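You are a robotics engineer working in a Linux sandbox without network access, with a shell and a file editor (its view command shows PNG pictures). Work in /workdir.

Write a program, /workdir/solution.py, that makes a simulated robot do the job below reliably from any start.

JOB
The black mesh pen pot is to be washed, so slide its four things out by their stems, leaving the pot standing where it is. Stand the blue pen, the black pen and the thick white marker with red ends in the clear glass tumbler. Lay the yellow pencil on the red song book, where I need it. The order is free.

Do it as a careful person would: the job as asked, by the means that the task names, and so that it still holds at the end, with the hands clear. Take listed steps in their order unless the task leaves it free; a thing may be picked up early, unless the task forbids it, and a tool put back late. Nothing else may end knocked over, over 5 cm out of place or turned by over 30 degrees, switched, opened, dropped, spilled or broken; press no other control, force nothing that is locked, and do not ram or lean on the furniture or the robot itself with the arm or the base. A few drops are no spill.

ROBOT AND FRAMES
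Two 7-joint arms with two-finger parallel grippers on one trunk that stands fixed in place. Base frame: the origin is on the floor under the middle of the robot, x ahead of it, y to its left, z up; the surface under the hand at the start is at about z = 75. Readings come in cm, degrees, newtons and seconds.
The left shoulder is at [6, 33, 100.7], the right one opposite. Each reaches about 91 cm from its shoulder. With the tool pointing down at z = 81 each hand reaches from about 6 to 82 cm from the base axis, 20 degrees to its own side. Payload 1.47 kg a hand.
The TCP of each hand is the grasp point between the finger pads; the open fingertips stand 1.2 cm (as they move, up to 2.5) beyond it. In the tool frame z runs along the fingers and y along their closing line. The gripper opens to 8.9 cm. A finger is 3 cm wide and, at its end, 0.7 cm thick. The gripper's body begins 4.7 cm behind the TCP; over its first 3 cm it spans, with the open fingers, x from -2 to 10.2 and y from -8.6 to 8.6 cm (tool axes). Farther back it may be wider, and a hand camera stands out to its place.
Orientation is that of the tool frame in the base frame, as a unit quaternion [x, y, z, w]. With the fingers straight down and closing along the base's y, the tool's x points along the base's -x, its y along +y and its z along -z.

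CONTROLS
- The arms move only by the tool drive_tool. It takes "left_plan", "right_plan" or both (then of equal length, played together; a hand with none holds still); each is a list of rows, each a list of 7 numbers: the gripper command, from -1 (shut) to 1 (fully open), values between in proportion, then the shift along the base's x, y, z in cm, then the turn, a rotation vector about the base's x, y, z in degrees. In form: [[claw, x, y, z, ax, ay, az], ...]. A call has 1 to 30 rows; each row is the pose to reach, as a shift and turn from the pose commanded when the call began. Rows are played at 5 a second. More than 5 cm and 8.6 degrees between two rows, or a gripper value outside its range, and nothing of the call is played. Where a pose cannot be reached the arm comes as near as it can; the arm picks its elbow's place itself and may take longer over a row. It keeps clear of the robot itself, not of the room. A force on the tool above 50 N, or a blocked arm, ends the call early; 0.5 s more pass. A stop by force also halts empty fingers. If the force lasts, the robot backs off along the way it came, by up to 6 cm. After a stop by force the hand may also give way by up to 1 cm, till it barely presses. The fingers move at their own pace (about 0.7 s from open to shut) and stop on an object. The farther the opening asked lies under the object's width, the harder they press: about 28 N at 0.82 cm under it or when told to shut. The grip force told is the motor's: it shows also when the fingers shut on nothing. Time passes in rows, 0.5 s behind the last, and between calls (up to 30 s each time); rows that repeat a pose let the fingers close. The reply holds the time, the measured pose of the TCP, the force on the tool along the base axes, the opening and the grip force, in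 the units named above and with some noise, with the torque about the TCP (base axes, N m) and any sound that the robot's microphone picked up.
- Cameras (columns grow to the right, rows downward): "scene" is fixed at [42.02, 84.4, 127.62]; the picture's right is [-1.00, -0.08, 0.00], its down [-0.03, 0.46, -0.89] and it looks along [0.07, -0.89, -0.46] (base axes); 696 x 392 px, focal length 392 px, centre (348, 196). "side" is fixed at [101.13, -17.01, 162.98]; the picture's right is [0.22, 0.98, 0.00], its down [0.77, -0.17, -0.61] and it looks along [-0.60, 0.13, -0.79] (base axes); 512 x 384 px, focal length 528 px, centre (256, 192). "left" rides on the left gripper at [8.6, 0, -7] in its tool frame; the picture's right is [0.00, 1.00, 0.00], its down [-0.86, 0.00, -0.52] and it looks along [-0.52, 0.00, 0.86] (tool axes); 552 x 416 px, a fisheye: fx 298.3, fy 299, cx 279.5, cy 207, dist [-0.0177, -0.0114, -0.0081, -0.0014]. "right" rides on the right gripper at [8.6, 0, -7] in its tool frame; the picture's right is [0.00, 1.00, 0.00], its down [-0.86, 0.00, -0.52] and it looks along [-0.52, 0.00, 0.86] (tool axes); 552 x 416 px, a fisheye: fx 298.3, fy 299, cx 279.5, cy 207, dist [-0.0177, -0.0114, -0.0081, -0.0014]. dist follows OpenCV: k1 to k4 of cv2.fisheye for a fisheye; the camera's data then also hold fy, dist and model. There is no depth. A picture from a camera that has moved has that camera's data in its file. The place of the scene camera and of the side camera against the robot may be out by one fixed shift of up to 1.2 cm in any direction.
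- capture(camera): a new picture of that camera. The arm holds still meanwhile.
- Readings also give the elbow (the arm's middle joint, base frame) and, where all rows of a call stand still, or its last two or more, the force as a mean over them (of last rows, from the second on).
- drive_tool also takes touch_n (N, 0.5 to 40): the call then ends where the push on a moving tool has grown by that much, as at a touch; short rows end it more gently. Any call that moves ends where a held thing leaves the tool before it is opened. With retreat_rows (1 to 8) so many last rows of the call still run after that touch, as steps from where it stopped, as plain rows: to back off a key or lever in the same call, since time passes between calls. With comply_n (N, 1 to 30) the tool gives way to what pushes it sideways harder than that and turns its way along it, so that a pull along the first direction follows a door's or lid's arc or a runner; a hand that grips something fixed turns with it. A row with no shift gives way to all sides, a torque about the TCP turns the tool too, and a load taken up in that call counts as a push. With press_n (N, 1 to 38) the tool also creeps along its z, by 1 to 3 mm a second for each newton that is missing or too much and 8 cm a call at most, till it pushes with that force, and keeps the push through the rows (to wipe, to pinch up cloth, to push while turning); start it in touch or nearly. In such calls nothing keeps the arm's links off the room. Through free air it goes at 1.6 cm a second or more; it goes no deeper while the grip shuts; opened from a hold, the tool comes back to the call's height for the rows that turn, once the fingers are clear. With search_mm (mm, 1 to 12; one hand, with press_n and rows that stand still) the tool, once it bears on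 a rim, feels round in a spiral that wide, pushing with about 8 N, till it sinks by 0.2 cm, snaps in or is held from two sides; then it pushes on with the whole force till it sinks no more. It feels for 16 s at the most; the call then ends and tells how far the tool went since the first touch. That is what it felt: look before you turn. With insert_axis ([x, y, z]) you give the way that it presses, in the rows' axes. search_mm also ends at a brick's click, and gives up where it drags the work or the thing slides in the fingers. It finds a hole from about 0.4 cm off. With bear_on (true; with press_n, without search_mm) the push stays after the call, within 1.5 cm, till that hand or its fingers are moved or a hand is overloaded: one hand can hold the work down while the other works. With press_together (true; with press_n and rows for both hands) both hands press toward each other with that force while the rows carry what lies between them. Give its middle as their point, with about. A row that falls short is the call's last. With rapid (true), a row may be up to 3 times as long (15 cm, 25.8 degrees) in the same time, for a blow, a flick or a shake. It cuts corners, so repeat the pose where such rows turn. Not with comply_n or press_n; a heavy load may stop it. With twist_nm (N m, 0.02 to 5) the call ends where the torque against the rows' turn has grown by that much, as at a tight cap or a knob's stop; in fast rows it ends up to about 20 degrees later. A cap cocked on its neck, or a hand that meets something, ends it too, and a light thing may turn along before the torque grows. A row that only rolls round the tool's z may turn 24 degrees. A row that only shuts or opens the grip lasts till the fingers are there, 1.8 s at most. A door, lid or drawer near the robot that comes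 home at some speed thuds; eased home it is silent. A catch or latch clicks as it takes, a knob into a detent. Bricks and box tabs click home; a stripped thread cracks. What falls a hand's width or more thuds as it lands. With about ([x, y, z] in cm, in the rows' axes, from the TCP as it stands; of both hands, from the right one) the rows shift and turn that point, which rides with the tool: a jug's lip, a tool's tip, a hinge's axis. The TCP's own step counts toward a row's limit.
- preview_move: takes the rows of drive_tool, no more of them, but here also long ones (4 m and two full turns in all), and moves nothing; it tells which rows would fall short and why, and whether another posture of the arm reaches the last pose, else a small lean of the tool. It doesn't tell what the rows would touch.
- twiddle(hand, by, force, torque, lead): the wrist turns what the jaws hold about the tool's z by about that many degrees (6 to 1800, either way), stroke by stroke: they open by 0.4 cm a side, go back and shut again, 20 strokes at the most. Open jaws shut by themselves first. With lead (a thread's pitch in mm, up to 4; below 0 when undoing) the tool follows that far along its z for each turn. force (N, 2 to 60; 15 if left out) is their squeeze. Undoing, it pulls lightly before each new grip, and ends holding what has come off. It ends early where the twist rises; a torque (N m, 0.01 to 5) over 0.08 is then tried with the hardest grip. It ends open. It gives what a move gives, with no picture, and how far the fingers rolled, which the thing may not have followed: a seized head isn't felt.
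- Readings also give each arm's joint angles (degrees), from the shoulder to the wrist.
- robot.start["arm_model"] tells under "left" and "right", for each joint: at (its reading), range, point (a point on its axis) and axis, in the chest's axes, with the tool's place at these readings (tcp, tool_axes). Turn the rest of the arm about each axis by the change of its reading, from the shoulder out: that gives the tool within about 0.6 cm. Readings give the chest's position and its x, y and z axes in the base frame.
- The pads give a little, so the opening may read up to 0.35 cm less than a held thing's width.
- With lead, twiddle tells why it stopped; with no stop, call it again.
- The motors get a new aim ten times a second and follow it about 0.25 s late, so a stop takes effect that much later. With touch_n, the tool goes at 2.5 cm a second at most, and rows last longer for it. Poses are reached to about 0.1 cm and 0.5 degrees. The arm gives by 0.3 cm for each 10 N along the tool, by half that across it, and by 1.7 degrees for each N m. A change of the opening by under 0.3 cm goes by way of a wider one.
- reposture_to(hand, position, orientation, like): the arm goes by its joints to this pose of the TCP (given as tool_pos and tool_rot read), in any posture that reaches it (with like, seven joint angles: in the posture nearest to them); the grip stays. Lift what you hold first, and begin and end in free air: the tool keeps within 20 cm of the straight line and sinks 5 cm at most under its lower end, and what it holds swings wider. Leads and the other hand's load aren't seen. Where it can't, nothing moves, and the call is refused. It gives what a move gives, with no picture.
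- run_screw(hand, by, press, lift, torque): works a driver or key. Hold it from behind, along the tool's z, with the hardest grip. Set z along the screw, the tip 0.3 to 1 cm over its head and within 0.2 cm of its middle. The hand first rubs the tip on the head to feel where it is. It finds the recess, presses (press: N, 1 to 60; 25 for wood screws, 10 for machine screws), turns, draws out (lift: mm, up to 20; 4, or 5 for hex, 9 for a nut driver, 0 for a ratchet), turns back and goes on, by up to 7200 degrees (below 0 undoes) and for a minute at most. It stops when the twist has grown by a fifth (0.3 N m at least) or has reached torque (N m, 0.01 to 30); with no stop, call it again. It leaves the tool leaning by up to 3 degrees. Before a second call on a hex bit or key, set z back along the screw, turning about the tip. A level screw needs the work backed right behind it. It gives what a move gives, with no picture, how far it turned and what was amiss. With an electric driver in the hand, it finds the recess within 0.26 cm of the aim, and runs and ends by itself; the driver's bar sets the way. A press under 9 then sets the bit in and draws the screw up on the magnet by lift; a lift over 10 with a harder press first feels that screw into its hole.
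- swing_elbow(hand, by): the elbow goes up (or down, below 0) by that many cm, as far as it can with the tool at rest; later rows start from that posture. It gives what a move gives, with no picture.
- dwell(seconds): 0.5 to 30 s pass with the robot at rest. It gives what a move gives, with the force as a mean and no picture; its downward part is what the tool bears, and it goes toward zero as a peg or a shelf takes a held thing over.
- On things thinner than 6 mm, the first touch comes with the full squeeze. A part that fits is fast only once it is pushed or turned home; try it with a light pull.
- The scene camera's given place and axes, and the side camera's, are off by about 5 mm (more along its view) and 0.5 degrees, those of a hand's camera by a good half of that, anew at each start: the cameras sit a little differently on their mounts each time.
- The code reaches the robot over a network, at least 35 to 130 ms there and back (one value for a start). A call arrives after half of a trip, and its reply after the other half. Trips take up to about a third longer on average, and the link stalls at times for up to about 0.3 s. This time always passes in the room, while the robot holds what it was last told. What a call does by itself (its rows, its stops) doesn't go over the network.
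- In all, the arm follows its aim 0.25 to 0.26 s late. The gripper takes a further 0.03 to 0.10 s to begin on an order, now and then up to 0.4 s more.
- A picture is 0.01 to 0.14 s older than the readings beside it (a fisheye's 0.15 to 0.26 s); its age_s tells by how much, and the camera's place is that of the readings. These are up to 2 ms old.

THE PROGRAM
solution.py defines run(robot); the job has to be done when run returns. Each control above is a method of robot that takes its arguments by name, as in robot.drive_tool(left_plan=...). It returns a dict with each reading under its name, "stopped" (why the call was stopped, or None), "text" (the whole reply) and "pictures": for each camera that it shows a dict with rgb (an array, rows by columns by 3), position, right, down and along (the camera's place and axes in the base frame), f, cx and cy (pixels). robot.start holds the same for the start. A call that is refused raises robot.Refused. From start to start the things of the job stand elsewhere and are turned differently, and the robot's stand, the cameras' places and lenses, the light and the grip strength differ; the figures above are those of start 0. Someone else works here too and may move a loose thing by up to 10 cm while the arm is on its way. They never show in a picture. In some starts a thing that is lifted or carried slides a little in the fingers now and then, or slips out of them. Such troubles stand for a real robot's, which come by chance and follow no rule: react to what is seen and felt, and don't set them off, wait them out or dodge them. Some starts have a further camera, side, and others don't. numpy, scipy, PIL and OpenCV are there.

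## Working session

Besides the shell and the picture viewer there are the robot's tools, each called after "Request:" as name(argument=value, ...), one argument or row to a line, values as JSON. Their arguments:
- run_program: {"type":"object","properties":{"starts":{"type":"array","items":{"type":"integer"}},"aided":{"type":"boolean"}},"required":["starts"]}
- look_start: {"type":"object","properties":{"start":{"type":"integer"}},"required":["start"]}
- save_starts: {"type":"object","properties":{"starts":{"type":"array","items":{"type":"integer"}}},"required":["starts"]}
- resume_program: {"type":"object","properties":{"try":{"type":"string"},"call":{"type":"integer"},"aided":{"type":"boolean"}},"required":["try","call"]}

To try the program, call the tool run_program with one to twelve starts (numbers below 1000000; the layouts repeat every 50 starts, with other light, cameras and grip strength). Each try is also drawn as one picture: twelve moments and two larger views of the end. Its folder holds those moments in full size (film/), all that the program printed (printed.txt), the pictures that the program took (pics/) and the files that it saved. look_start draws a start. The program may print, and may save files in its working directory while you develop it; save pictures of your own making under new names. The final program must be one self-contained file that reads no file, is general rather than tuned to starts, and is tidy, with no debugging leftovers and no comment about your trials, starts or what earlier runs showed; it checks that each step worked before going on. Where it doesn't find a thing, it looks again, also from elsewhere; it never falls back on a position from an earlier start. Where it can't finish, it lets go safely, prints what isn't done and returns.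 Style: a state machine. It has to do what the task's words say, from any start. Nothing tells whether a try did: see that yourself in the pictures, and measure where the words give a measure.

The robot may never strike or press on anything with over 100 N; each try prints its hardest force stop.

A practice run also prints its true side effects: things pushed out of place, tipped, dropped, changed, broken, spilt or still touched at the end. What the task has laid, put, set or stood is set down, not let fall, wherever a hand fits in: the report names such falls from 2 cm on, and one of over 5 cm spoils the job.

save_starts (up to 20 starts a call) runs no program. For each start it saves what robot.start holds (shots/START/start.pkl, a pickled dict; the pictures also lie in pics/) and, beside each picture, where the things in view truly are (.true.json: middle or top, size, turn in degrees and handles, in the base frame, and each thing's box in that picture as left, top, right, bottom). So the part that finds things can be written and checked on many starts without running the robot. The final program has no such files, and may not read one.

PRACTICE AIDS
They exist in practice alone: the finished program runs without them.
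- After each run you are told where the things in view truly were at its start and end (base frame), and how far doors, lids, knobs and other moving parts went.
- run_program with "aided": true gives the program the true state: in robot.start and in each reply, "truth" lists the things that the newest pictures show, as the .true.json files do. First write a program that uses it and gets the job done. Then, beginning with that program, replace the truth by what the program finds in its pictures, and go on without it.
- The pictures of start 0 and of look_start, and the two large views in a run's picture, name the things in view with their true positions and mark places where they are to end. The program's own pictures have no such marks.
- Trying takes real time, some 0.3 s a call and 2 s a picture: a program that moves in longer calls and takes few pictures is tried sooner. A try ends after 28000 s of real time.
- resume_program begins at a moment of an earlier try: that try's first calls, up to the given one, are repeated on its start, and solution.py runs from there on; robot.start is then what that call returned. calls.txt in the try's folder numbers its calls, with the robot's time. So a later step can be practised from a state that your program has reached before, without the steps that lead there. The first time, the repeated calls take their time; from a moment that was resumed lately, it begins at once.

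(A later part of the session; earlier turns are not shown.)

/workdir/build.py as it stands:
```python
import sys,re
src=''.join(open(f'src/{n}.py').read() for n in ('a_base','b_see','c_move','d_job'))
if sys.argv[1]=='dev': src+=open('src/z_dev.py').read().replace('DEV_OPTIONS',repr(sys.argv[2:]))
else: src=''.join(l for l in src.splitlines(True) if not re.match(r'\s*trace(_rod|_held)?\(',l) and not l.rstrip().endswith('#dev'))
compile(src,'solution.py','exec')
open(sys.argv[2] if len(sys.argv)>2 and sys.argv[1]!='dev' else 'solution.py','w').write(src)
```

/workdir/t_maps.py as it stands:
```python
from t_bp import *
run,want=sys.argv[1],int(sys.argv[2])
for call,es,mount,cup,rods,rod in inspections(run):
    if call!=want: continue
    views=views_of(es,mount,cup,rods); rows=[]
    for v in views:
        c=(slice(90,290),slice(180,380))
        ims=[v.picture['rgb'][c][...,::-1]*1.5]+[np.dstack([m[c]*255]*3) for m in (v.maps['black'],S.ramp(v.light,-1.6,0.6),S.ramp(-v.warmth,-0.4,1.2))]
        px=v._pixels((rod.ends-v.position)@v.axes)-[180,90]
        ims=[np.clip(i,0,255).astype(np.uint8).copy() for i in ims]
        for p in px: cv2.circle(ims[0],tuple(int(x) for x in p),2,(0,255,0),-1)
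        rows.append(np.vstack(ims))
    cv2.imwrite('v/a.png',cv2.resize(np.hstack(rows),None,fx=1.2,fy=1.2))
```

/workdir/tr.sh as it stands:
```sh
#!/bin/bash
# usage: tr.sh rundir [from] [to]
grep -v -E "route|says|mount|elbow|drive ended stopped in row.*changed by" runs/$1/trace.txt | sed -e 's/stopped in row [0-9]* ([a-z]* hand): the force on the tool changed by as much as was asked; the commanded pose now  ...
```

View /workdir/v/a.png

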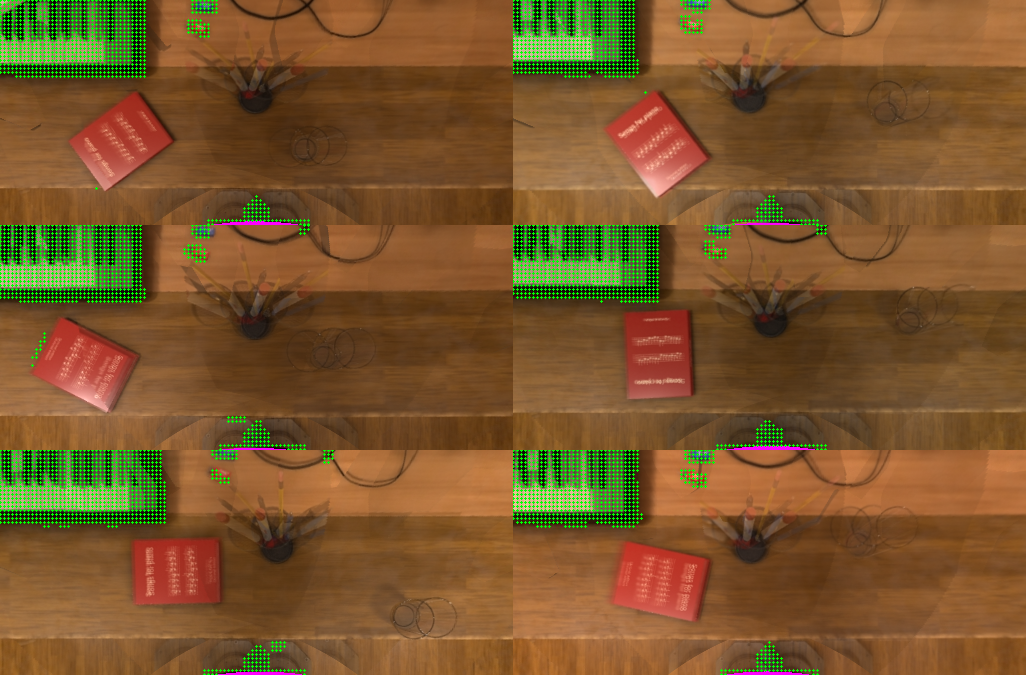

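```bash
cd /workdir && grep -l "461.3 258" runs/*/trace.txt; r=$(basename $(dirname $(grep -l "461.3 258" runs/*/trace.txt))); grep "rod in pot" runs/$r/trace.txt | cut -c1-170 | tail -22;  python3 t_maps.py $r 258
```

```text
runs/010_start11/trace.txt
[145.4  89] rod in pot pencil score 0.38 mid [57.9   3.4  83.87] axis [-0.11  0.07 -0.99] ERR [ 0.1  -0.   -0.03] true z [75.3, 92.5] yaw 151.0 tilt 96
[145.4  89] rod in pot black pen score 0.17 mid [57.25  6.36 82.37] axis [-0.15 -0.04 -0.99] ERR [-0.25  0.06 -0.13] true z [75.3, 89.6] yaw -154.0 tilt 91
[223.1 132] rod in pot pencil score 0.49 mid [55.45  3.55 82.4 ] axis [-0.04  0.57 -0.82] ERR [-0.05  0.05 -0.1 ] true z [75.2, 89.7] yaw 95.0 tilt 97
[223.1 132] rod in pot black pen score 0.12 mid [56.52  4.55 81.47] axis [-0.03  0.51 -0.86] ERR [-0.08  0.05  0.07] true z [75.1, 87.8] yaw 93.0 tilt 60
[252.2 146] rod in pot pencil score 0.44 mid [55.59  3.67 82.35] axis [-0.04  0.58 -0.81] ERR [ 0.09  0.17 -0.15] true z [75.2, 89.7] yaw 95.0 tilt 97
[252.2 146] rod in pot black pen score 0.07 mid [56.89  3.63 81.96] axis [-0.13 -0.34  0.93] ERR [ 0.29 -0.87  0.56] true z [75.1, 87.8] yaw 93.0 tilt 60
[283.1 162] rod in pot pencil score 0.49 mid [55.48  3.53 82.37] axis [-0.04  0.58 -0.82] ERR [-0.02  0.03 -0.13] true z [75.2, 89.7] yaw 95.0 tilt 97
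[283.1 162] rod in pot black pen score 0.12 mid [56.45  4.14 81.64] axis [-0.04  0.46 -0.89] ERR [-0.15 -0.36  0.24] true z [75.1, 87.8] yaw 93.0 tilt 60
[314.8 178] rod in pot pencil score 0.45 mid [55.59  3.65 82.37] axis [-0.04  0.58 -0.82] ERR [ 0.09  0.15 -0.13] true z [75.2, 89.7] yaw 95.0 tilt 97
[314.8 178] rod in pot black pen score 0.07 mid [57.07  3.27 82.07] axis [-0.18 -0.27  0.95] ERR [ 0.47 -1.23  0.67] true z [75.1, 87.8] yaw 93.0 tilt 60
[343.7 198] rod in pot pencil score 0.39 mid [54.7   3.69 82.38] axis [ 0.06  0.57 -0.82] ERR [ 0.1   0.29 -0.12] true z [75.2, 89.7] yaw 85.0 tilt 94
[343.7 198] rod in pot black pen score 0.06 mid [55.96  3.88 81.55] axis [-0.13 -0.48  0.87] ERR [ 0.16 -0.42  0.25] true z [75.1, 87.5] yaw 84.0 tilt 57
[368.8 212] rod in pot pencil score 0.45 mid [54.61  3.64 82.42] axis [ 0.06  0.57 -0.82] ERR [ 0.01  0.24 -0.08] true z [75.2, 89.7] yaw 85.0 tilt 94
[368.8 212] rod in pot black pen score 0.11 mid [55.72  4.34 81.46] axis [ 0.1   0.5  -0.86] ERR [-0.08  0.04  0.16] true z [75.1, 87.5] yaw 84.0 tilt 57
[398.4 227] rod in pot pencil score 0.40 mid [54.71  3.64 82.36] axis [ 0.06  0.58 -0.82] ERR [ 0.11  0.24 -0.14] true z [75.2, 89.7] yaw 85.0 tilt 94
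[398.4 227] rod in pot black pen score 0.07 mid [56.09  3.15 81.98] axis [-0.22 -0.28  0.93] ERR [ 0.29 -1.15  0.68] true z [75.1, 87.5] yaw 84.0 tilt 57
[429.8 243] rod in pot pencil score 0.45 mid [54.6   3.65 82.28] axis [ 0.05  0.57 -0.82] ERR [-0.    0.25 -0.22] true z [75.2, 89.7] yaw 85.0 tilt 94
[429.8 243] rod in pot black pen score 0.11 mid [55.61  4.05 81.68] axis [ 0.06  0.45 -0.89] ERR [-0.19 -0.25  0.38] true z [75.1, 87.5] yaw 84.0 tilt 57
[461.3 258] rod in pot pencil score 0.40 mid [54.7   3.65 82.36] axis [ 0.06  0.58 -0.82] ERR [ 0.1   0.25 -0.14] true z [75.2, 89.7] yaw 85.0 tilt 94
[461.3 258] rod in pot black pen score 0.06 mid [56.16  3.06 81.99] axis [ 0.25  0.26 -0.93] ERR [ 0.36 -1.24  0.69] true z [75.1, 87.5] yaw 84.0 tilt 57
[478.0 270] rod in pot pencil score 0.41 mid [54.74  3.65 82.36] axis [ 0.06  0.58 -0.82] ERR [ 0.14  0.25 -0.14] true z [75.2, 89.7] yaw 85.0 tilt 94
[478.0 270] rod in pot black pen score 0.05 mid [56.16  3.   82.02] axis [-0.24 -0.26  0.94] ERR [ 0.36 -1.3   0.72] true z [75.1, 87.5] yaw 84.0 tilt 57
```

View /workdir/v/a.png

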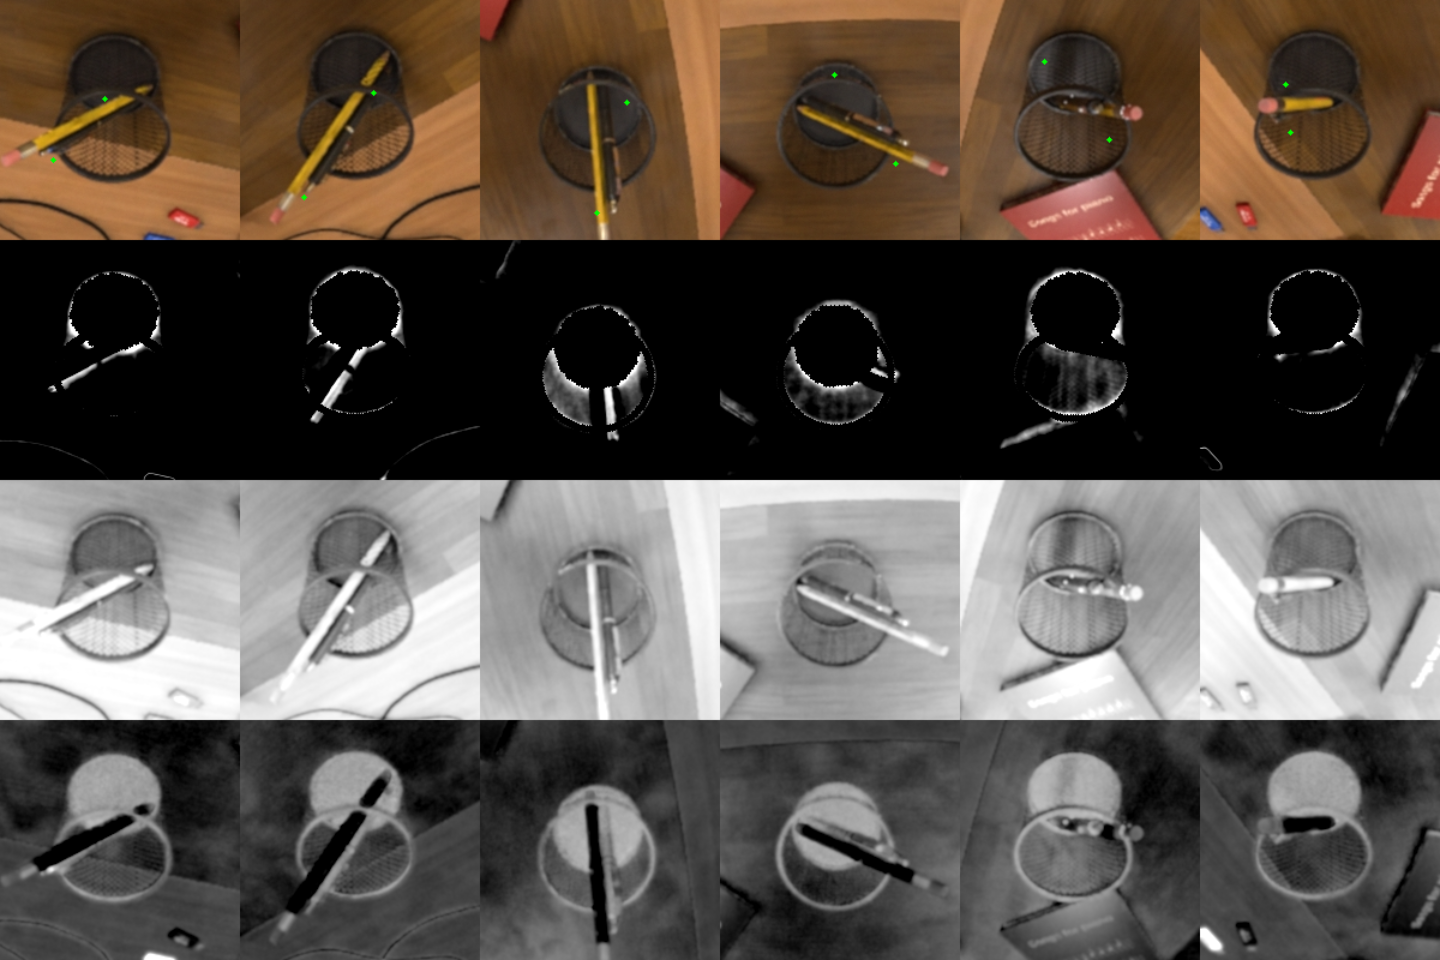

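```bash
cd /workdir && python3 build.py dev
```

```text
(no output)
```

Request:
run_program(
  starts=[102,104,107,109,117,62,63,64,65,66],
  aided=true,
)

```text
start 102: the program ran to its end; ended at 425 s after 219 calls; force stops 0; side effects: none; picture: runs/014_start102/film.png
truly, at the start (base frame, cm): pencil middle [62.8, -1.6, 83.9], turned 151.0 degrees; song book middle [49.6, 42.1, 75.7], turned 153.0 degrees; pen middle [59.9, -2.8, 82.5], turned 92.0 degrees; tumbler middle [51.6, -17.0, 79.6], turned -60.0 degrees; marker pen middle [60.2, 1.6, 82.1], turned 17.0 degrees; pen middle [62.5, 1.3, 82.5], turned -154.0 degrees; pen pot middle [60.0, 0.0, 79.9], turned -90.0 degrees; highest b key middle [70.7, 33.7, 81.0], turned to -0.0 degrees (shut 0.0, open 3.0); top c key middle [71.5, 31.6, 81.0], turned to -0.0 degrees (shut 0.0, open 3.0); highest a key middle [70.6, 36.2, 81.0], turned to -0.0 degrees (shut 0.0, open 3.0); highest g key middle [70.6, 38.7, 81.0], turned to -0.0 degrees (shut 0.0, open 3.0)
truly, at the end (base frame, cm): pencil middle [49.3, 42.2, 76.8], turned 64.0 degrees; song book middle [49.6, 42.1, 75.7], turned 153.0 degrees; pen middle [51.4, -19.8, 83.2], turned 86.0 degrees; tumbler middle [51.6, -17.0, 79.6], turned -60.0 degrees; marker pen middle [54.0, -16.2, 83.0], turned -162.0 degrees; pen middle [50.1, -14.4, 83.2], turned -50.0 degrees
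truly, parts that move: highest b key turns from 0 (shut) to 3 (open) degrees: -0 at the start, -0 to -0 on the way, -0 at the end; top c key turns from 0 (shut) to 3 (open) degrees: -0 at the start, -0 to -0 on the way, -0 at the end; highest a key turns from 0 (shut) to 3 (open) degrees: -0 at the start, -0 to -0 on the way, -0 at the end; highest g key turns from 0 (shut) to 3 (open) degrees: -0 at the start, -0 to -0 on the way, -0 at the end; highest a sharp key turns from 0 (shut) to 3 (open) degrees: -0 at the start, -0 to -0 on the way, -0 at the end; highest f key turns from 0 (shut) to 3 (open) degrees: -0 at the start, -0 to -0 on the way, -0 at the end; highest g sharp key turns from 0 (shut) to 3 (open) degrees: -0 at the start, -0 to -0 on the way, -0 at the end; highest e key turns from 0 (shut) to 3 (open) degrees: -0 at the start, -0 to -0 on the way, -0 at the end
The pencil slipped out of the fingers.
Done: the three pens stand in the tumbler and the pencil lies on the book.

start 104: the program ran to its end; ended at 410 s after 218 calls; force stops 0; side effects: none; picture: runs/014_start104/film.png
truly, at the start (base frame, cm): pencil middle [62.8, -1.6, 83.9], turned 151.0 degrees; song book middle [48.9, 33.5, 75.7], turned 36.0 degrees; pen middle [59.9, -2.8, 82.5], turned 92.0 degrees; tumbler middle [47.0, -12.4, 79.6], turned 139.0 degrees; marker pen middle [60.2, 1.7, 82.1], turned 17.0 degrees; pen middle [62.5, 1.3, 82.5], turned -154.0 degrees; highest b key middle [70.7, 33.7, 81.0], turned to -0.0 degrees (shut 0.0, open 3.0); top c key middle [71.5, 31.6, 81.0], turned to -0.0 degrees (shut 0.0, open 3.0); highest a key middle [70.6, 36.2, 81.0], turned to -0.0 degrees (shut 0.0, open 3.0); highest g key middle [70.6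, 38.7, 81.0], turned to -0.0 degrees (shut 0.0, open 3.0); highest a sharp key middle [74.1, 34.8, 82.3], turned to -0.0 degrees (shut 0.0, open 3.0); highest f key middle [70.7, 41.2, 81.0], turned to -0.0 degrees (shut 0.0, open 3.0); pen pot middle [60.0, 0.0, 79.9], turned -90.0 degrees; highest g sharp key middle [74.1, 37.4, 82.3], turned to -0.0 degrees (shut 0.0, open 3.0); highest e key middle [70.8, 43.1, 81.0], turned to -0.0 degrees (shut 0.0, open 3.0); highest f sharp key middle [74.1, 40.1, 82.3], turned to -0.0 degrees (shut 0.0, open 3.0)
truly, at the end (base frame, cm): pencil middle [49.1, 33.4, 76.8], turned 118.0 degrees; song book middle [48.9, 33.5, 75.7], turned 36.0 degrees; pen middle [44.9, -10.5, 83.1], turned -54.0 degrees; tumbler middle [47.0, -12.4, 79.6], turned 139.0 degrees; marker pen middle [49.4, -11.6, 83.0], turned -164.0 degrees; pen middle [47.0, -15.4, 83.1], turned 89.0 degrees
truly, parts that move: highest b key turns from 0 (shut) to 3 (open) degrees: -0 at the start, -0 to -0 on the way, -0 at the end; top c key turns from 0 (shut) to 3 (open) degrees: -0 at the start, -0 to -0 on the way, -0 at the end; highest a key turns from 0 (shut) to 3 (open) degrees: -0 at the start, -0 to -0 on the way, -0 at the end; highest g key turns from 0 (shut) to 3 (open) degrees: -0 at the start, -0 to -0 on the way, -0 at the end; highest a sharp key turns from 0 (shut) to 3 (open) degrees: -0 at the start, -0 to -0 on the way, -0 at the end; highest f key turns from 0 (shut) to 3 (open) degrees: -0 at the start, -0 to -0 on the way, -0 at the end; highest g sharp key turns from 0 (shut) to 3 (open) degrees: -0 at the start, -0 to -0 on the way, -0 at the end; highest e key turns from 0 (shut) to 3 (open) degrees: -0 at the start, -0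 to -0 on the way, -0 at the end
Done: the three pens stand in the tumbler and the pencil lies on the book.

start 107: the program ran to its end; ended at 365 s after 199 calls; force stops 0; side effects: none; picture: runs/014_start107/film.png
truly, at the start (base frame, cm): pencil middle [62.8, -1.6, 83.9], turned 151.0 degrees; song book middle [51.4, 27.6, 75.7], turned 93.0 degrees; pen middle [59.9, -2.8, 82.5], turned 92.0 degrees; tumbler middle [59.7, -34.7, 79.6], turned -46.0 degrees; marker pen middle [60.2, 1.7, 82.1], turned 17.0 degrees; pen middle [62.5, 1.3, 82.5], turned -154.0 degrees
truly, at the end (base frame, cm): pencil middle [51.5, 27.4, 76.8], turned 54.0 degrees; song book middle [51.4, 27.6, 75.7], turned 93.0 degrees; pen middle [59.5, -37.5, 83.2], turned 81.0 degrees; tumbler middle [59.7, -34.7, 79.6], turned -46.0 degrees; marker pen middle [62.1, -33.8, 83.0], turned -165.0 degrees; pen middle [58.4, -32.0, 83.2], turned -56.0 degrees
truly, parts that move: highest b key turns from 0 (shut) to 3 (open) degrees: -0 at the start, -0 to -0 on the way, -0 at the end; highest a key turns from 0 (shut) to 3 (open) degrees: -0 at the start, -0 to -0 on the way, -0 at the end; top c key turns from 0 (shut) to 3 (open) degrees: -0 at the start, -0 to -0 on the way, -0 at the end; highest g key turns from 0 (shut) to 3 (open) degrees: -0 at the start, -0 to -0 on the way, -0 at the end; highest a sharp key turns from 0 (shut) to 3 (open) degrees: -0 at the start, -0 to -0 on the way, -0 at the end; highest f key turns from 0 (shut) to 3 (open) degrees: -0 at the start, -0 to -0 on the way, -0 at the end; highest g sharp key turns from 0 (shut) to 3 (open) degrees: -0 at the start, -0 to -0 on the way, -0 at the end; highest e key turns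 from 0 (shut) to 3 (open) degrees: -0 at the start, -0 to -0 on the way, -0 at the end
Done: the three pens stand in the tumbler and the pencil lies on the book.

start 109: the program ran to its end; ended at 419 s after 225 calls; force stops 0; side effects: none; picture: runs/014_start109/film.png
truly, at the start (base frame, cm): pencil middle [62.8, -6.6, 83.9], turned 151.0 degrees; song book middle [53.5, 19.7, 75.7], turned 1.0 degrees; pen middle [59.9, -7.8, 82.5], turned 92.0 degrees; tumbler middle [42.9, -36.7, 79.6], turned -21.0 degrees; marker pen middle [60.2, -3.4, 82.1], turned 17.0 degrees; pen middle [62.5, -3.7, 82.5], turned -154.0 degrees; pen pot middle [60.0, -5.0, 79.9], turned -90.0 degrees
truly, at the end (base frame, cm): pencil middle [53.5, 19.3, 76.8], turned 91.0 degrees; song book middle [53.5, 19.7, 75.7], turned 1.0 degrees; pen middle [41.5, -34.1, 83.1], turned -66.0 degrees; tumbler middle [42.9, -36.7, 79.6], turned -21.0 degrees; marker pen middle [45.4, -36.4, 82.9], turned -171.0 degrees; pen middle [41.1, -39.1, 83.2], turned 40.0 degrees
truly, parts that move: highest a key turns from 0 (shut) to 3 (open) degrees: -0 at the start, -0 to -0 on the way, -0 at the end; highest b key turns from 0 (shut) to 3 (open) degrees: -0 at the start, -0 to -0 on the way, -0 at the end; highest g key turns from 0 (shut) to 3 (open) degrees: -0 at the start, -0 to -0 on the way, -0 at the end; highest f key turns from 0 (shut) to 3 (open) degrees: -0 at the start, -0 to -0 on the way, -0 at the end; top c key turns from 0 (shut) to 3 (open) degrees: -0 at the start, -0 to -0 on the way, -0 at the end; highest e key turns from 0 (shut) to 3 (open) degrees: -0 at the start, -0 to -0 on the way, -0 at the end; highest a sharp key turns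 from 0 (shut) to 3 (open) degrees: -0 at the start, -0 to -0 on the way, -0 at the end; highest g sharp key turns from 0 (shut) to 3 (open) degrees: -0 at the start, -0 to -0 on the way, -0 at the end
The black pen slipped out of the fingers.
Done: the three pens stand in the tumbler and the pencil lies on the book.

start 117: the program ran to its end; ended at 391 s after 204 calls; force stops 0; side effects: none; picture: runs/014_start117/film.png
truly, at the start (base frame, cm): pencil middle [62.8, 3.4, 83.9], turned 151.0 degrees; song book middle [46.6, 22.1, 75.7], turned 76.0 degrees; pen middle [59.9, 2.2, 82.5], turned 92.0 degrees; tumbler middle [59.0, -32.7, 79.6], turned 5.0 degrees; marker pen middle [60.2, 6.6, 82.1], turned 17.0 degrees; pen middle [62.5, 6.3, 82.5], turned -154.0 degrees; pen pot middle [60.0, 5.0, 79.9], turned -90.0 degrees
truly, at the end (base frame, cm): pencil middle [46.5, 22.0, 76.8], turned -142.0 degrees; song book middle [46.6, 22.1, 75.7], turned 76.0 degrees; pen middle [58.2, -35.4, 83.1], turned 74.0 degrees; tumbler middle [59.0, -32.7, 79.6], turned 5.0 degrees; marker pen middle [61.4, -31.8, 83.0], turned -164.0 degrees; pen middle [57.0, -30.6, 83.2], turned -34.0 degrees
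truly, parts that move: highest b key turns from 0 (shut) to 3 (open) degrees: -0 at the start, -0 to -0 on the way, -0 at the end; top c key turns from 0 (shut) to 3 (open) degrees: -0 at the start, -0 to -0 on the way, -0 at the end; highest a key turns from 0 (shut) to 3 (open) degrees: -0 at the start, -0 to -0 on the way, -0 at the end; highest a sharp key turns from 0 (shut) to 3 (open) degrees: -0 at the start, -0 to -0 on the way, -0 at the end; highest g key turns from 0 (shut) to 3 (open) degrees: -0 at the start, -0 to -0 on the way, -0 at the end; highest g sharp key turns from 0 (shut) to 3 (open) degrees: -0 at the start, -0 to -0 on the way, -0 at the end; highest f key turns from 0 (shut) to 3 (open) degrees: -0 at the start, -0 to -0 on the way, -0 at the end; highest f sharp key turns from 0 (shut) to 3 (open) degrees: -0 at the start, -0 to -0 on the way, -0 at the end
Done: the three pens stand in the tumbler and the pencil lies on the book.

start 62: the program ran to its end; ended at 474 s after 250 calls; force stops 0; side effects: none; picture: runs/014_start62/film.png
truly, at the start (base frame, cm): pencil middle [62.8, 3.4, 83.9], turned 151.0 degrees; song book middle [49.9, 32.5, 75.7], turned 113.0 degrees; pen middle [59.9, 2.2, 82.5], turned 92.0 degrees; tumbler middle [45.7, -22.7, 79.6], turned 169.0 degrees; marker pen middle [60.2, 6.6, 82.1], turned 17.0 degrees; pen middle [62.5, 6.3, 82.5], turned -154.0 degrees; pen pot middle [60.0, 5.0, 79.9], turned -90.0 degrees; top c key middle [71.5, 36.6, 81.0], turned to -0.0 degrees (shut 0.0, open 3.0); highest b key middle [70.7, 38.7, 81.0], turned to -0.0 degrees (shut 0.0, open 3.0); highest a key middle [70.6, 41.2, 81.0], turned to -0.0 degrees (shut 0.0, open 3.0); highest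 g key middle [70.6, 43.7, 81.0], turned to -0.0 degrees (shut 0.0, open 3.0); highest a sharp key middle [74.1, 39.8, 82.3], turned to -0.0 degrees (shut 0.0, open 3.0)
truly, at the end (base frame, cm): pencil middle [50.6, 32.8, 76.8], turned -156.0 degrees; song book middle [49.9, 32.5, 75.7], turned 113.0 degrees; pen middle [43.1, -21.1, 83.2], turned 149.0 degrees; tumbler middle [45.7, -22.7, 79.6], turned 169.0 degrees; marker pen middle [48.2, -21.9, 83.0], turned -175.0 degrees; pen middle [46.7, -25.4, 83.1], turned 100.0 degrees
truly, parts that move: top c key turns from 0 (shut) to 3 (open) degrees: -0 at the start, -0 to -0 on the way, -0 at the end; highest b key turns from 0 (shut) to 3 (open) degrees: -0 at the start, -0 to -0 on the way, -0 at the end; highest a key turns from 0 (shut) to 3 (open) degrees: -0 at the start, -0 to -0 on the way, -0 at the end; highest g key turns from 0 (shut) to 3 (open) degrees: -0 at the start, -0 to -0 on the way, -0 at the end; highest a sharp key turns from 0 (shut) to 3 (open) degrees: -0 at the start, -0 to -0 on the way, -0 at the end; highest g sharp key turns from 0 (shut) to 3 (open) degrees: -0 at the start, -0 to -0 on the way, -0 at the end; highest f key turns from 0 (shut) to 3 (open) degrees: -0 at the start, -0 to -0 on the way, -0 at the end; highest f sharp key turns from 0 (shut) to 3 (open) degrees: -0 at the start, -0 to -0 on the way, -0 at the end
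The blue pen slipped out of the fingers.
The pencil slipped out of the fingers.
Done: the three pens stand in the tumbler and the pencil lies on the book.

start 63: the program ran to its end; ended at 381 s after 206 calls; force stops 0; side effects: none; picture: runs/014_start63/film.png
truly, at the start (base frame, cm): pencil middle [57.8, -6.6, 83.9], turned 151.0 degrees; song book middle [43.4, 16.1, 75.7], turned -151.0 degrees; pen middle [54.9, -7.8, 82.5], turned 92.0 degrees; tumbler middle [42.5, -28.2, 79.6], turned -109.0 degrees; marker pen middle [55.2, -3.4, 82.1], turned 17.0 degrees; pen middle [57.5, -3.7, 82.5], turned -154.0 degrees; pen pot middle [55.0, -5.0, 79.9], turned -90.0 degrees; top c key middle [66.5, 26.6, 81.0], turned to -0.0 degrees (shut 0.0, open 3.0); highest b key middle [65.7, 28.7, 81.0], turned to -0.0 degrees (shut 0.0, open 3.0); highest a key middle [65.6, 31.2, 81.0], turned to -0.0 degrees (shut 0.0, open 3.0); highest g key middle [65.6, 33.7, 81.0], turned to -0.0 degrees (shut 0.0, open 3.0); highest a sharp key middle [69.1, 29.8, 82.3], turned to -0.0 degrees (shut 0.0, open 3.0)
truly, at the end (base frame, cm): pencil middle [43.5, 15.8, 76.8], turned 90.0 degrees; song book middle [43.4, 16.1, 75.7], turned -151.0 degrees; pen middle [42.3, -31.0, 83.2], turned 91.0 degrees; tumbler middle [42.5, -28.2, 79.6], turned -109.0 degrees; marker pen middle [44.9, -27.4, 83.0], turned -162.0 degrees; pen middle [40.9, -25.7, 83.1], turned -52.0 degrees; highest e key middle [65.8, 38.1, 81.0], turned to -0.0 degrees (shut 0.0, open 3.0); highest d key middle [65.8, 40.7, 81.0], turned to -0.0 degrees (shut 0.0, open 3.0); highest g key middle [65.6, 33.7, 81.0], turned to -0.0 degrees (shut 0.0, open 3.0); highest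 c key middle [65.8, 43.2, 81.0], turned to -0.0 degrees (shut 0.0, open 3.0); highest a key middle [65.6, 31.2, 81.0], turned to -0.0 degrees (shut 0.0, open 3.0); high b key middle [65.7, 45.1, 81.0], turned to -0.0 degrees (shut 0.0, open 3.0); highest b key middle [65.7, 28.7, 81.0], turned to -0.0 degrees (shut 0.0, open 3.0); high a key middle [65.7, 47.6, 81.0], turned to -0.0 degrees (shut 0.0, open 3.0); high g key middle [65.7, 50.1, 81.0], turned to -0.0 degrees (shut 0.0, open 3.0); highest f sharp key middle [69.1, 35.1, 82.3], turned to -0.0 degrees (shut 0.0, open 3.0)
truly, parts that move: top c key turns from 0 (shut) to 3 (open) degrees: -0 at the start, -0 to -0 on the way, -0 at the end; highest b key turns from 0 (shut) to 3 (open) degrees: -0 at the start, -0 to -0 on the way, -0 at the end; highest a key turns from 0 (shut) to 3 (open) degrees: -0 at the start, -0 to -0 on the way, -0 at the end; highest g key turns from 0 (shut) to 3 (open) degrees: -0 at the start, -0 to -0 on the way, -0 at the end; highest a sharp key turns from 0 (shut) to 3 (open) degrees: -0 at the start, -0 to -0 on the way, -0 at the end; highest f key turns from 0 (shut) to 3 (open) degrees: -0 at the start, -0 to -0 on the way, -0 at the end; highest e key turns from 0 (shut) to 3 (open) degrees: -0 at the start, -0 to -0 on the way, -0 at the end; highest d key turns from 0 (shut) to 3 (open) degrees: -0 at the start, -0 to -0 on the way, -0 at the end
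Done: the three pens stand in the tumbler and the pencil lies on the book.

start 64: the program ran to its end; ended at 382 s after 203 calls; force stops 0; side effects: none; picture: runs/014_start64/film.png
truly, at the start (base frame, cm): pencil middle [62.8, 3.4, 83.9], turned 151.0 degrees; song book middle [51.3, 27.2, 75.7], turned 168.0 degrees; pen middle [59.9, 2.2, 82.5], turned 92.0 degrees; tumbler middle [60.5, -21.9, 79.6], turned -26.0 degrees; marker pen middle [60.2, 6.6, 82.1], turned 17.0 degrees; pen middle [62.5, 6.3, 82.5], turned -154.0 degrees; pen pot middle [60.0, 5.0, 79.9], turned -90.0 degrees
truly, at the end (base frame, cm): pencil middle [51.5, 27.2, 76.8], turned -104.0 degrees; song book middle [51.3, 27.2, 75.7], turned 168.0 degrees; pen middle [58.8, -19.5, 83.1], turned -56.0 degrees; tumbler middle [60.5, -21.9, 79.6], turned -26.0 degrees; marker pen middle [62.8, -20.7, 82.9], turned -134.0 degrees; pen middle [60.5, -24.8, 83.2], turned 85.0 degrees
truly, parts that move: highest b key turns from 0 (shut) to 3 (open) degrees: -0 at the start, -0 to -0 on the way, -0 at the end; top c key turns from 0 (shut) to 3 (open) degrees: -0 at the start, -0 to -0 on the way, -0 at the end; highest a key turns from 0 (shut) to 3 (open) degrees: -0 at the start, -0 to -0 on the way, -0 at the end; highest a sharp key turns from 0 (shut) to 3 (open) degrees: -0 at the start, -0 to -0 on the way, -0 at the end; highest g key turns from 0 (shut) to 3 (open) degrees: -0 at the start, -0 to -0 on the way, -0 at the end; highest g sharp key turns from 0 (shut) to 3 (open) degrees: -0 at the start, -0 to -0 on the way, -0 at the end; highest f key turns from 0 (shut) to 3 (open) degrees: -0 at the start, -0 to -0 on the way, -0 at the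 end; highest f sharp key turns from 0 (shut) to 3 (open) degrees: -0 at the start, -0 to -0 on the way, -0 at the end
Done: the three pens stand in the tumbler and the pencil lies on the book.

start 65: the program ran to its end; ended at 458 s after 259 calls; force stops 0; side effects: none; picture: runs/014_start65/film.png
truly, at the start (base frame, cm): pencil middle [62.8, -1.6, 83.9], turned 151.0 degrees; song book middle [45.9, 38.4, 75.7], turned 16.0 degrees; pen middle [59.9, -2.8, 82.5], turned 92.0 degrees; tumbler middle [45.0, -13.8, 79.6], turned 41.0 degrees; marker pen middle [60.2, 1.6, 82.1], turned 17.0 degrees; pen middle [62.5, 1.3, 82.5], turned -154.0 degrees
truly, at the end (base frame, cm): pencil middle [46.1, 38.3, 76.8], turned 108.0 degrees; song book middle [45.9, 38.4, 75.7], turned 16.0 degrees; pen middle [44.4, -16.7, 83.1], turned 77.0 degrees; tumbler middle [45.0, -13.8, 79.6], turned 41.0 degrees; marker pen middle [47.0, -12.4, 83.0], turned -150.0 degrees; pen middle [43.0, -11.9, 83.1], turned -44.0 degrees
truly, parts that move: highest b key turns from 0 (shut) to 3 (open) degrees: -0 at the start, -0 to -0 on the way, -0 at the end; highest a key turns from 0 (shut) to 3 (open) degrees: -0 at the start, -0 to -0 on the way, -0 at the end; top c key turns from 0 (shut) to 3 (open) degrees: -0 at the start, -0 to -0 on the way, -0 at the end; highest g key turns from 0 (shut) to 3 (open) degrees: -0 at the start, -0 to -0 on the way, -0 at the end; highest a sharp key turns from 0 (shut) to 3 (open) degrees: -0 at the start, -0 to -0 on the way, -0 at the end; highest f key turns from 0 (shut) to 3 (open) degrees: -0 at the start, -0 to -0 on the way, -0 at the end; highest g sharp key turns from 0 (shut) to 3 (open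) degrees: -0 at the start, -0 to -0 on the way, -0 at the end; highest e key turns from 0 (shut) to 3 (open) degrees: -0 at the start, -0 to -0 on the way, -0 at the end
Done: the three pens stand in the tumbler and the pencil lies on the book.

start 66: the program ran to its end; ended at 411 s after 205 calls; force stops 0; side effects: none; picture: runs/014_start66/film.png
truly, at the start (base frame, cm): pencil middle [67.8, -1.6, 83.9], turned 151.0 degrees; song book middle [53.1, 18.4, 75.7], turned 123.0 degrees; pen middle [64.9, -2.8, 82.5], turned 92.0 degrees; tumbler middle [62.0, -16.9, 79.6], turned -131.0 degrees; marker pen middle [65.2, 1.6, 82.1], turned 17.0 degrees; pen middle [67.5, 1.3, 82.5], turned -154.0 degrees
truly, at the end (base frame, cm): pencil middle [53.2, 18.5, 76.8], turned -148.0 degrees; song book middle [53.1, 18.4, 75.7], turned 123.0 degrees; pen middle [60.4, -14.5, 83.2], turned -60.0 degrees; tumbler middle [62.0, -16.9, 79.6], turned -131.0 degrees; marker pen middle [64.4, -16.0, 83.0], turned -155.0 degrees; pen middle [62.3, -20.0, 83.2], turned 88.0 degrees
truly, parts that move: highest b key turns from 0 (shut) to 3 (open) degrees: -0 at the start, -0 to -0 on the way, -0 at the end; highest a key turns from 0 (shut) to 3 (open) degrees: -0 at the start, -0 to -0 on the way, -0 at the end; top c key turns from 0 (shut) to 3 (open) degrees: -0 at the start, -0 to -0 on the way, -0 at the end; highest g key turns from 0 (shut) to 3 (open) degrees: -0 at the start, -0 to -0 on the way, -0 at the end; highest f key turns from 0 (shut) to 3 (open) degrees: -0 at the start, -0 to -0 on the way, -0 at the end; highest a sharp key turns from 0 (shut) to 3 (open) degrees: -0 at the start, -0 to -0 on the way, -0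 at the end; highest e key turns from 0 (shut) to 3 (open) degrees: -0 at the start, -0 to -0 on the way, -0 at the end; highest g sharp key turns from 0 (shut) to 3 (open) degrees: -0 at the start, -0 to -0 on the way, -0 at the end
Done: the three pens stand in the tumbler and the pencil lies on the book.
```

```bash
cd /workdir; ./tr.sh 014_start65 | grep -E "##|cup |book |TRUE|ready|shut|set |no grasp|drive" | sed -e 's/  */ /g' | cut -c1-140 | head -90; ./tr.sh 014_start104 | grep -E "##|TRUE|ready|shut|no grasp|drive" | sed -e 's/  */ /g' | cut -c1-100 | tr '\n' ';' | cut -c1-2500
```

```text
[ 0.0 0] ## SURVEY None
[ 5.2 3] TRUE song book None -> [45.9, 38.4, 75.7] 16.0
[ 5.2 3] TRUE tumbler None -> [45.0, -13.8, 79.6] 41.0
[ 5.2 3] TRUE pen pot None -> [60.0, 0.0, 79.9] -90.0
[ 18.4 13] cup pot 4 [59.88 -0.25] score 0.35 floor 0.55 wood 0.74 second 0.05
[ 18.4 13] cup tumbler 4 [ 45. -13.88] score 0.46 floor -0.00 wood 0.97 second 0.27
[ 18.4 13] book 4 Book(centre=array([46. , 38.5]), yaw=104) score 0.56
[ 34.3 21] book 4 Book(centre=array([46. , 38.5]), yaw=108) score 0.75
[ 34.3 21] there? book 0.89 shown 0.91
[ 34.3 21] there? book 0.69 shown 0.82
[ 34.3 21] there? book 0.81 shown 0.87
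[ 34.3 21] there? book 0.93 shown 0.95
[ 52.5 33] cup tumbler 6 [ 45. -13.88] score 0.63 floor 0.08 wood 0.97 second 0.09
[ 70.4 46] cup pot 6 [59.88 0. ] score 0.60 floor 0.55 wood 0.75 second 0.02
[ 70.4 46] ## CHOOSE None
[ 82.5 48] ## LOCATE marker
[101.3 61] cup pot 6 [60.14 -0.14] score 0.44 floor 0.60 wood 0.77 second 0.02
[101.3 61] ## GRASP marker
[113.2 64] ready score 0.12
[118.2 66] shut 1.69 [-0.03 -0. 0.04]
[118.2 66] ## DRAW_OUT marker
[121.3 67] ## CARRY marker
[121.3 67] set down marker tumbler fit 13.58 room 1.42 foot [ 46.01 -13.29 76. ] [-0.14 -0.08 -0.99] z [-0.14 -0.08 -0.99] [ 27. 5. 0. 103. 
[123.6 69] ## SET_DOWN marker
[130.8 71] set TOUCH [0.01 0.02 0.24] w 1.69
[130.8 72] ## RELEASE marker
[134.8 75] ## VERIFY marker
[153.3 88] cup tumbler 6 [ 45.24 -13.76] score 0.43 floor 0.09 wood 0.93 second 0.10
[153.3 88] ## CHOOSE marker
[153.3 88] ## LOCATE blue pen
[172.0 101] cup pot 6 [60.12 -0.13] score 0.54 floor 0.72 wood 0.78 second 0.00
[172.0 101] ## GRASP blue pen
[180.4 104] ready score 0.27
[185.5 106] shut 1.0 [-0.02 0.07 -0.01]
[185.5 106] ## DRAW_OUT blue pen
[188.4 107] ## CARRY blue pen
[188.4 107] set down blue pen tumbler fit 1.04 room 1.78 foot [ 44.82 -15.28 76. ] [ 0.04 0.16 -0.99] z [ 0.04 0.36 -0.93] [ 11. -18. 0. 132
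[191.7 109] ## SET_DOWN blue pen
[198.9 111] set TOUCH [0.04 0.1 0.44] w 1.0
[198.9 112] ## RELEASE blue pen
[203.0 115] ## VERIFY blue pen
[220.3 128] cup tumbler 6 [ 45.23 -13.78] score 0.44 floor 0.10 wood 0.89 second 0.10
[220.3 128] ## CHOOSE blue pen
[225.2 129] ## LOCATE pencil
[244.5 142] cup pot 6 [59.98 -0.11] score 0.69 floor 0.77 wood 0.79 second 0.00
[244.5 142] ## GRASP pencil
[250.6 145] ready score -0.15
[255.6 147] shut 0.75 [-0.05 -0. -0.01]
[255.6 147] ## DRAW_OUT pencil
[258.8 148] ## CARRY pencil
[258.8 148] set down pencil book fit 31.53 room 11.19 foot [43.34 46.67 76.78] [-0.31 0.95 -0.04] z [-0.17 0.51 -0.84] [ 16. 8. 0. 118. -27.
[264.4 150] there? book 0.78 shown 0.68
[264.4 150] ## SET_DOWN pencil
[271.9 152] set TOUCH [ 0.03 -0.06 -0.05] w 0.75
[271.9 153] there? book 0.86 shown 0.50
[271.9 153] ## RELEASE pencil
[275.9 156] ## VERIFY pencil
[290.3 164] book 4 Book(centre=array([46. , 38.5]), yaw=108) score 0.74
[290.3 164] there? book 0.91 shown 0.95
[290.3 164] there? book 0.82 shown 0.86
[290.3 164] there? book 0.70 shown 0.82
[290.3 164] there? book 0.85 shown 0.90
[290.3 164] ## CHOOSE pencil
[294.8 166] ## LOCATE black pen
[313.7 179] cup pot 6 [60. -0.23] score 0.61 floor 0.77 wood 0.81 second 0.00
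[313.7 179] ## GRASP black pen
[320.3 182] ready score 0.21
[325.5 184] shut 0.99 [-0.04 0.15 0.16]
[325.5 184] ## DRAW_OUT black pen
[328.7 185] ## CARRY black pen
[328.7 185] set down black pen tumbler fit 1.08 room 2.03 foot [ 43.66 -13.81 76. ] [ 0.16 0. -0.99] z [-0.13 0.29 -0.95] [ 19. -14. 0. 125.
[332.6 187] ## SET_DOWN black pen
[340.0 189] set TOUCH [-0.03 0.12 0.18] w 0.99
[342.4 191] ## FIND_GOAL black pen
[360.3 203] cup tumbler 6 [ 45.34 -13.81] score 0.44 floor 0.08 wood 0.90 second 0.10
[360.3 203] ## CARRY black pen
[360.3 203] set down black pen tumbler fit 1.62 room 1.24 foot [ 44.15 -12.8 76. ] [ 0.12 -0.12 -0.99] z [ 0.5 -0.21 -0.84] [ 44. -20. 0. 13
[364.0 205] ## SET_DOWN black pen
[371.5 207] set TOUCH [-0.09 -0.14 0.09] w 0.99
[371.5 208] ## RELEASE black pen
[375.5 211] ## VERIFY black pen
[391.4 223] cup tumbler 6 [ 45.25 -13.77] score 0.36 floor 0.10 wood 0.88 second 0.11
[391.4 223] cup tumbler 1 [ 45.25 -13.77] score 0.29 floor 0.13 wood 0.87 second 0.13
[406.7 235] cup tumbler 6 [ 45.25 -13.65] score 0.36 floor 0.09 wood 0.88 second 0.10
[406.7 235] cup tumbler 1 [ 45.25 -13.65] score 0.24 floor 0.05 wood 0.88 second 0.16
[421.9 247] cup tumbler 6 [ 45.25 -13.65] score 0.37 floor 0.09 wood 0.88 second 0.10
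[421.9 247] ## CHOOSE black pen
[421.9 247] ## REVIEW black pen
[446.9 257] book 4 Book(centre=array([46. , 38.5]), yaw=108) score 0.74
[446.9 257] there? book 0.86 shown 0.91
[ 0.0 0] ## SURVEY None;[ 6.9 5] TRUE song book None -> [48.9, 33.5, 75.7] 36.0;[ 6.9 5] TRUE tumbler None -> [47.0, -12.4, 79.6] 139.0;[ 6.9 5] TRUE pen pot None -> [60.0, 0.0, 79.9] -90.0;[ 68.6 47] ## CHOOSE None;[ 80.4 49] ## LOCATE marker;[ 99.2 62] ## GRASP marker;[116.5 66] ready score 0.60;[121.8 68] shut 1.7 [ 0.09 0.01 -0.07];[121.8 68] ## DRAW_OUT marker;[125.0 69] ## CARRY marker;[127.2 71] ## SET_DOWN marker;[134.4 74] ## RELEASE marker;[138.3 77] ## VERIFY marker;[154.6 89] ## CHOOSE marker;[154.6 89] ## LOCATE blue pen;[172.0 101] ## GRASP blue pen;[188.5 105] ready score 0.24;[193.7 107] shut 1.02 [-0.07 0.01 0.01];[193.7 107] ## DRAW_OUT blue pen;[196.6 108] ## CARRY blue pen;[199.7 110] ## SET_DOWN blue pen;[206.4 113] ## RELEASE blue pen;[210.3 116] ## VERIFY blue pen;[226.1 128] ## CHOOSE blue pen;[231.1 129] ## LOCATE pencil;[250.3 142] ## GRASP pencil;[256.4 145] ready score 0.44;[261.6 147] shut 0.76 [-0.04 0.17 -0.02];[261.6 147] ## DRAW_OUT pencil;[264.8 148] ## CARRY pencil;[269.6 150] ## SET_DOWN pencil;[277.2 153] ## RELEASE pencil;[281.1 156] ## VERIFY pencil;[296.1 165] ## CHOOSE pencil;[300.0 167] ## LOCATE black pen;[317.6 179] ## GRASP black pen;[334.7 183] ready score 0.49;[339.6 185] shut 1.14 [ 0.11 -0.05 -0.02];[339.6 185] ## DRAW_OUT black pen;[342.8 186] ## CARRY black pen;[346.6 188] ## SET_DOWN black pen;[353.9 191] ## RELEASE black pen;[358.0 194] ## VERIFY black pen;[374.1 206] ## CHOOSE black pen;[374.1 206] ## REVIEW black pen;[399.3 216] ## CHOOSE black pen;[399.3 216] ## FINISH black pen;
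```

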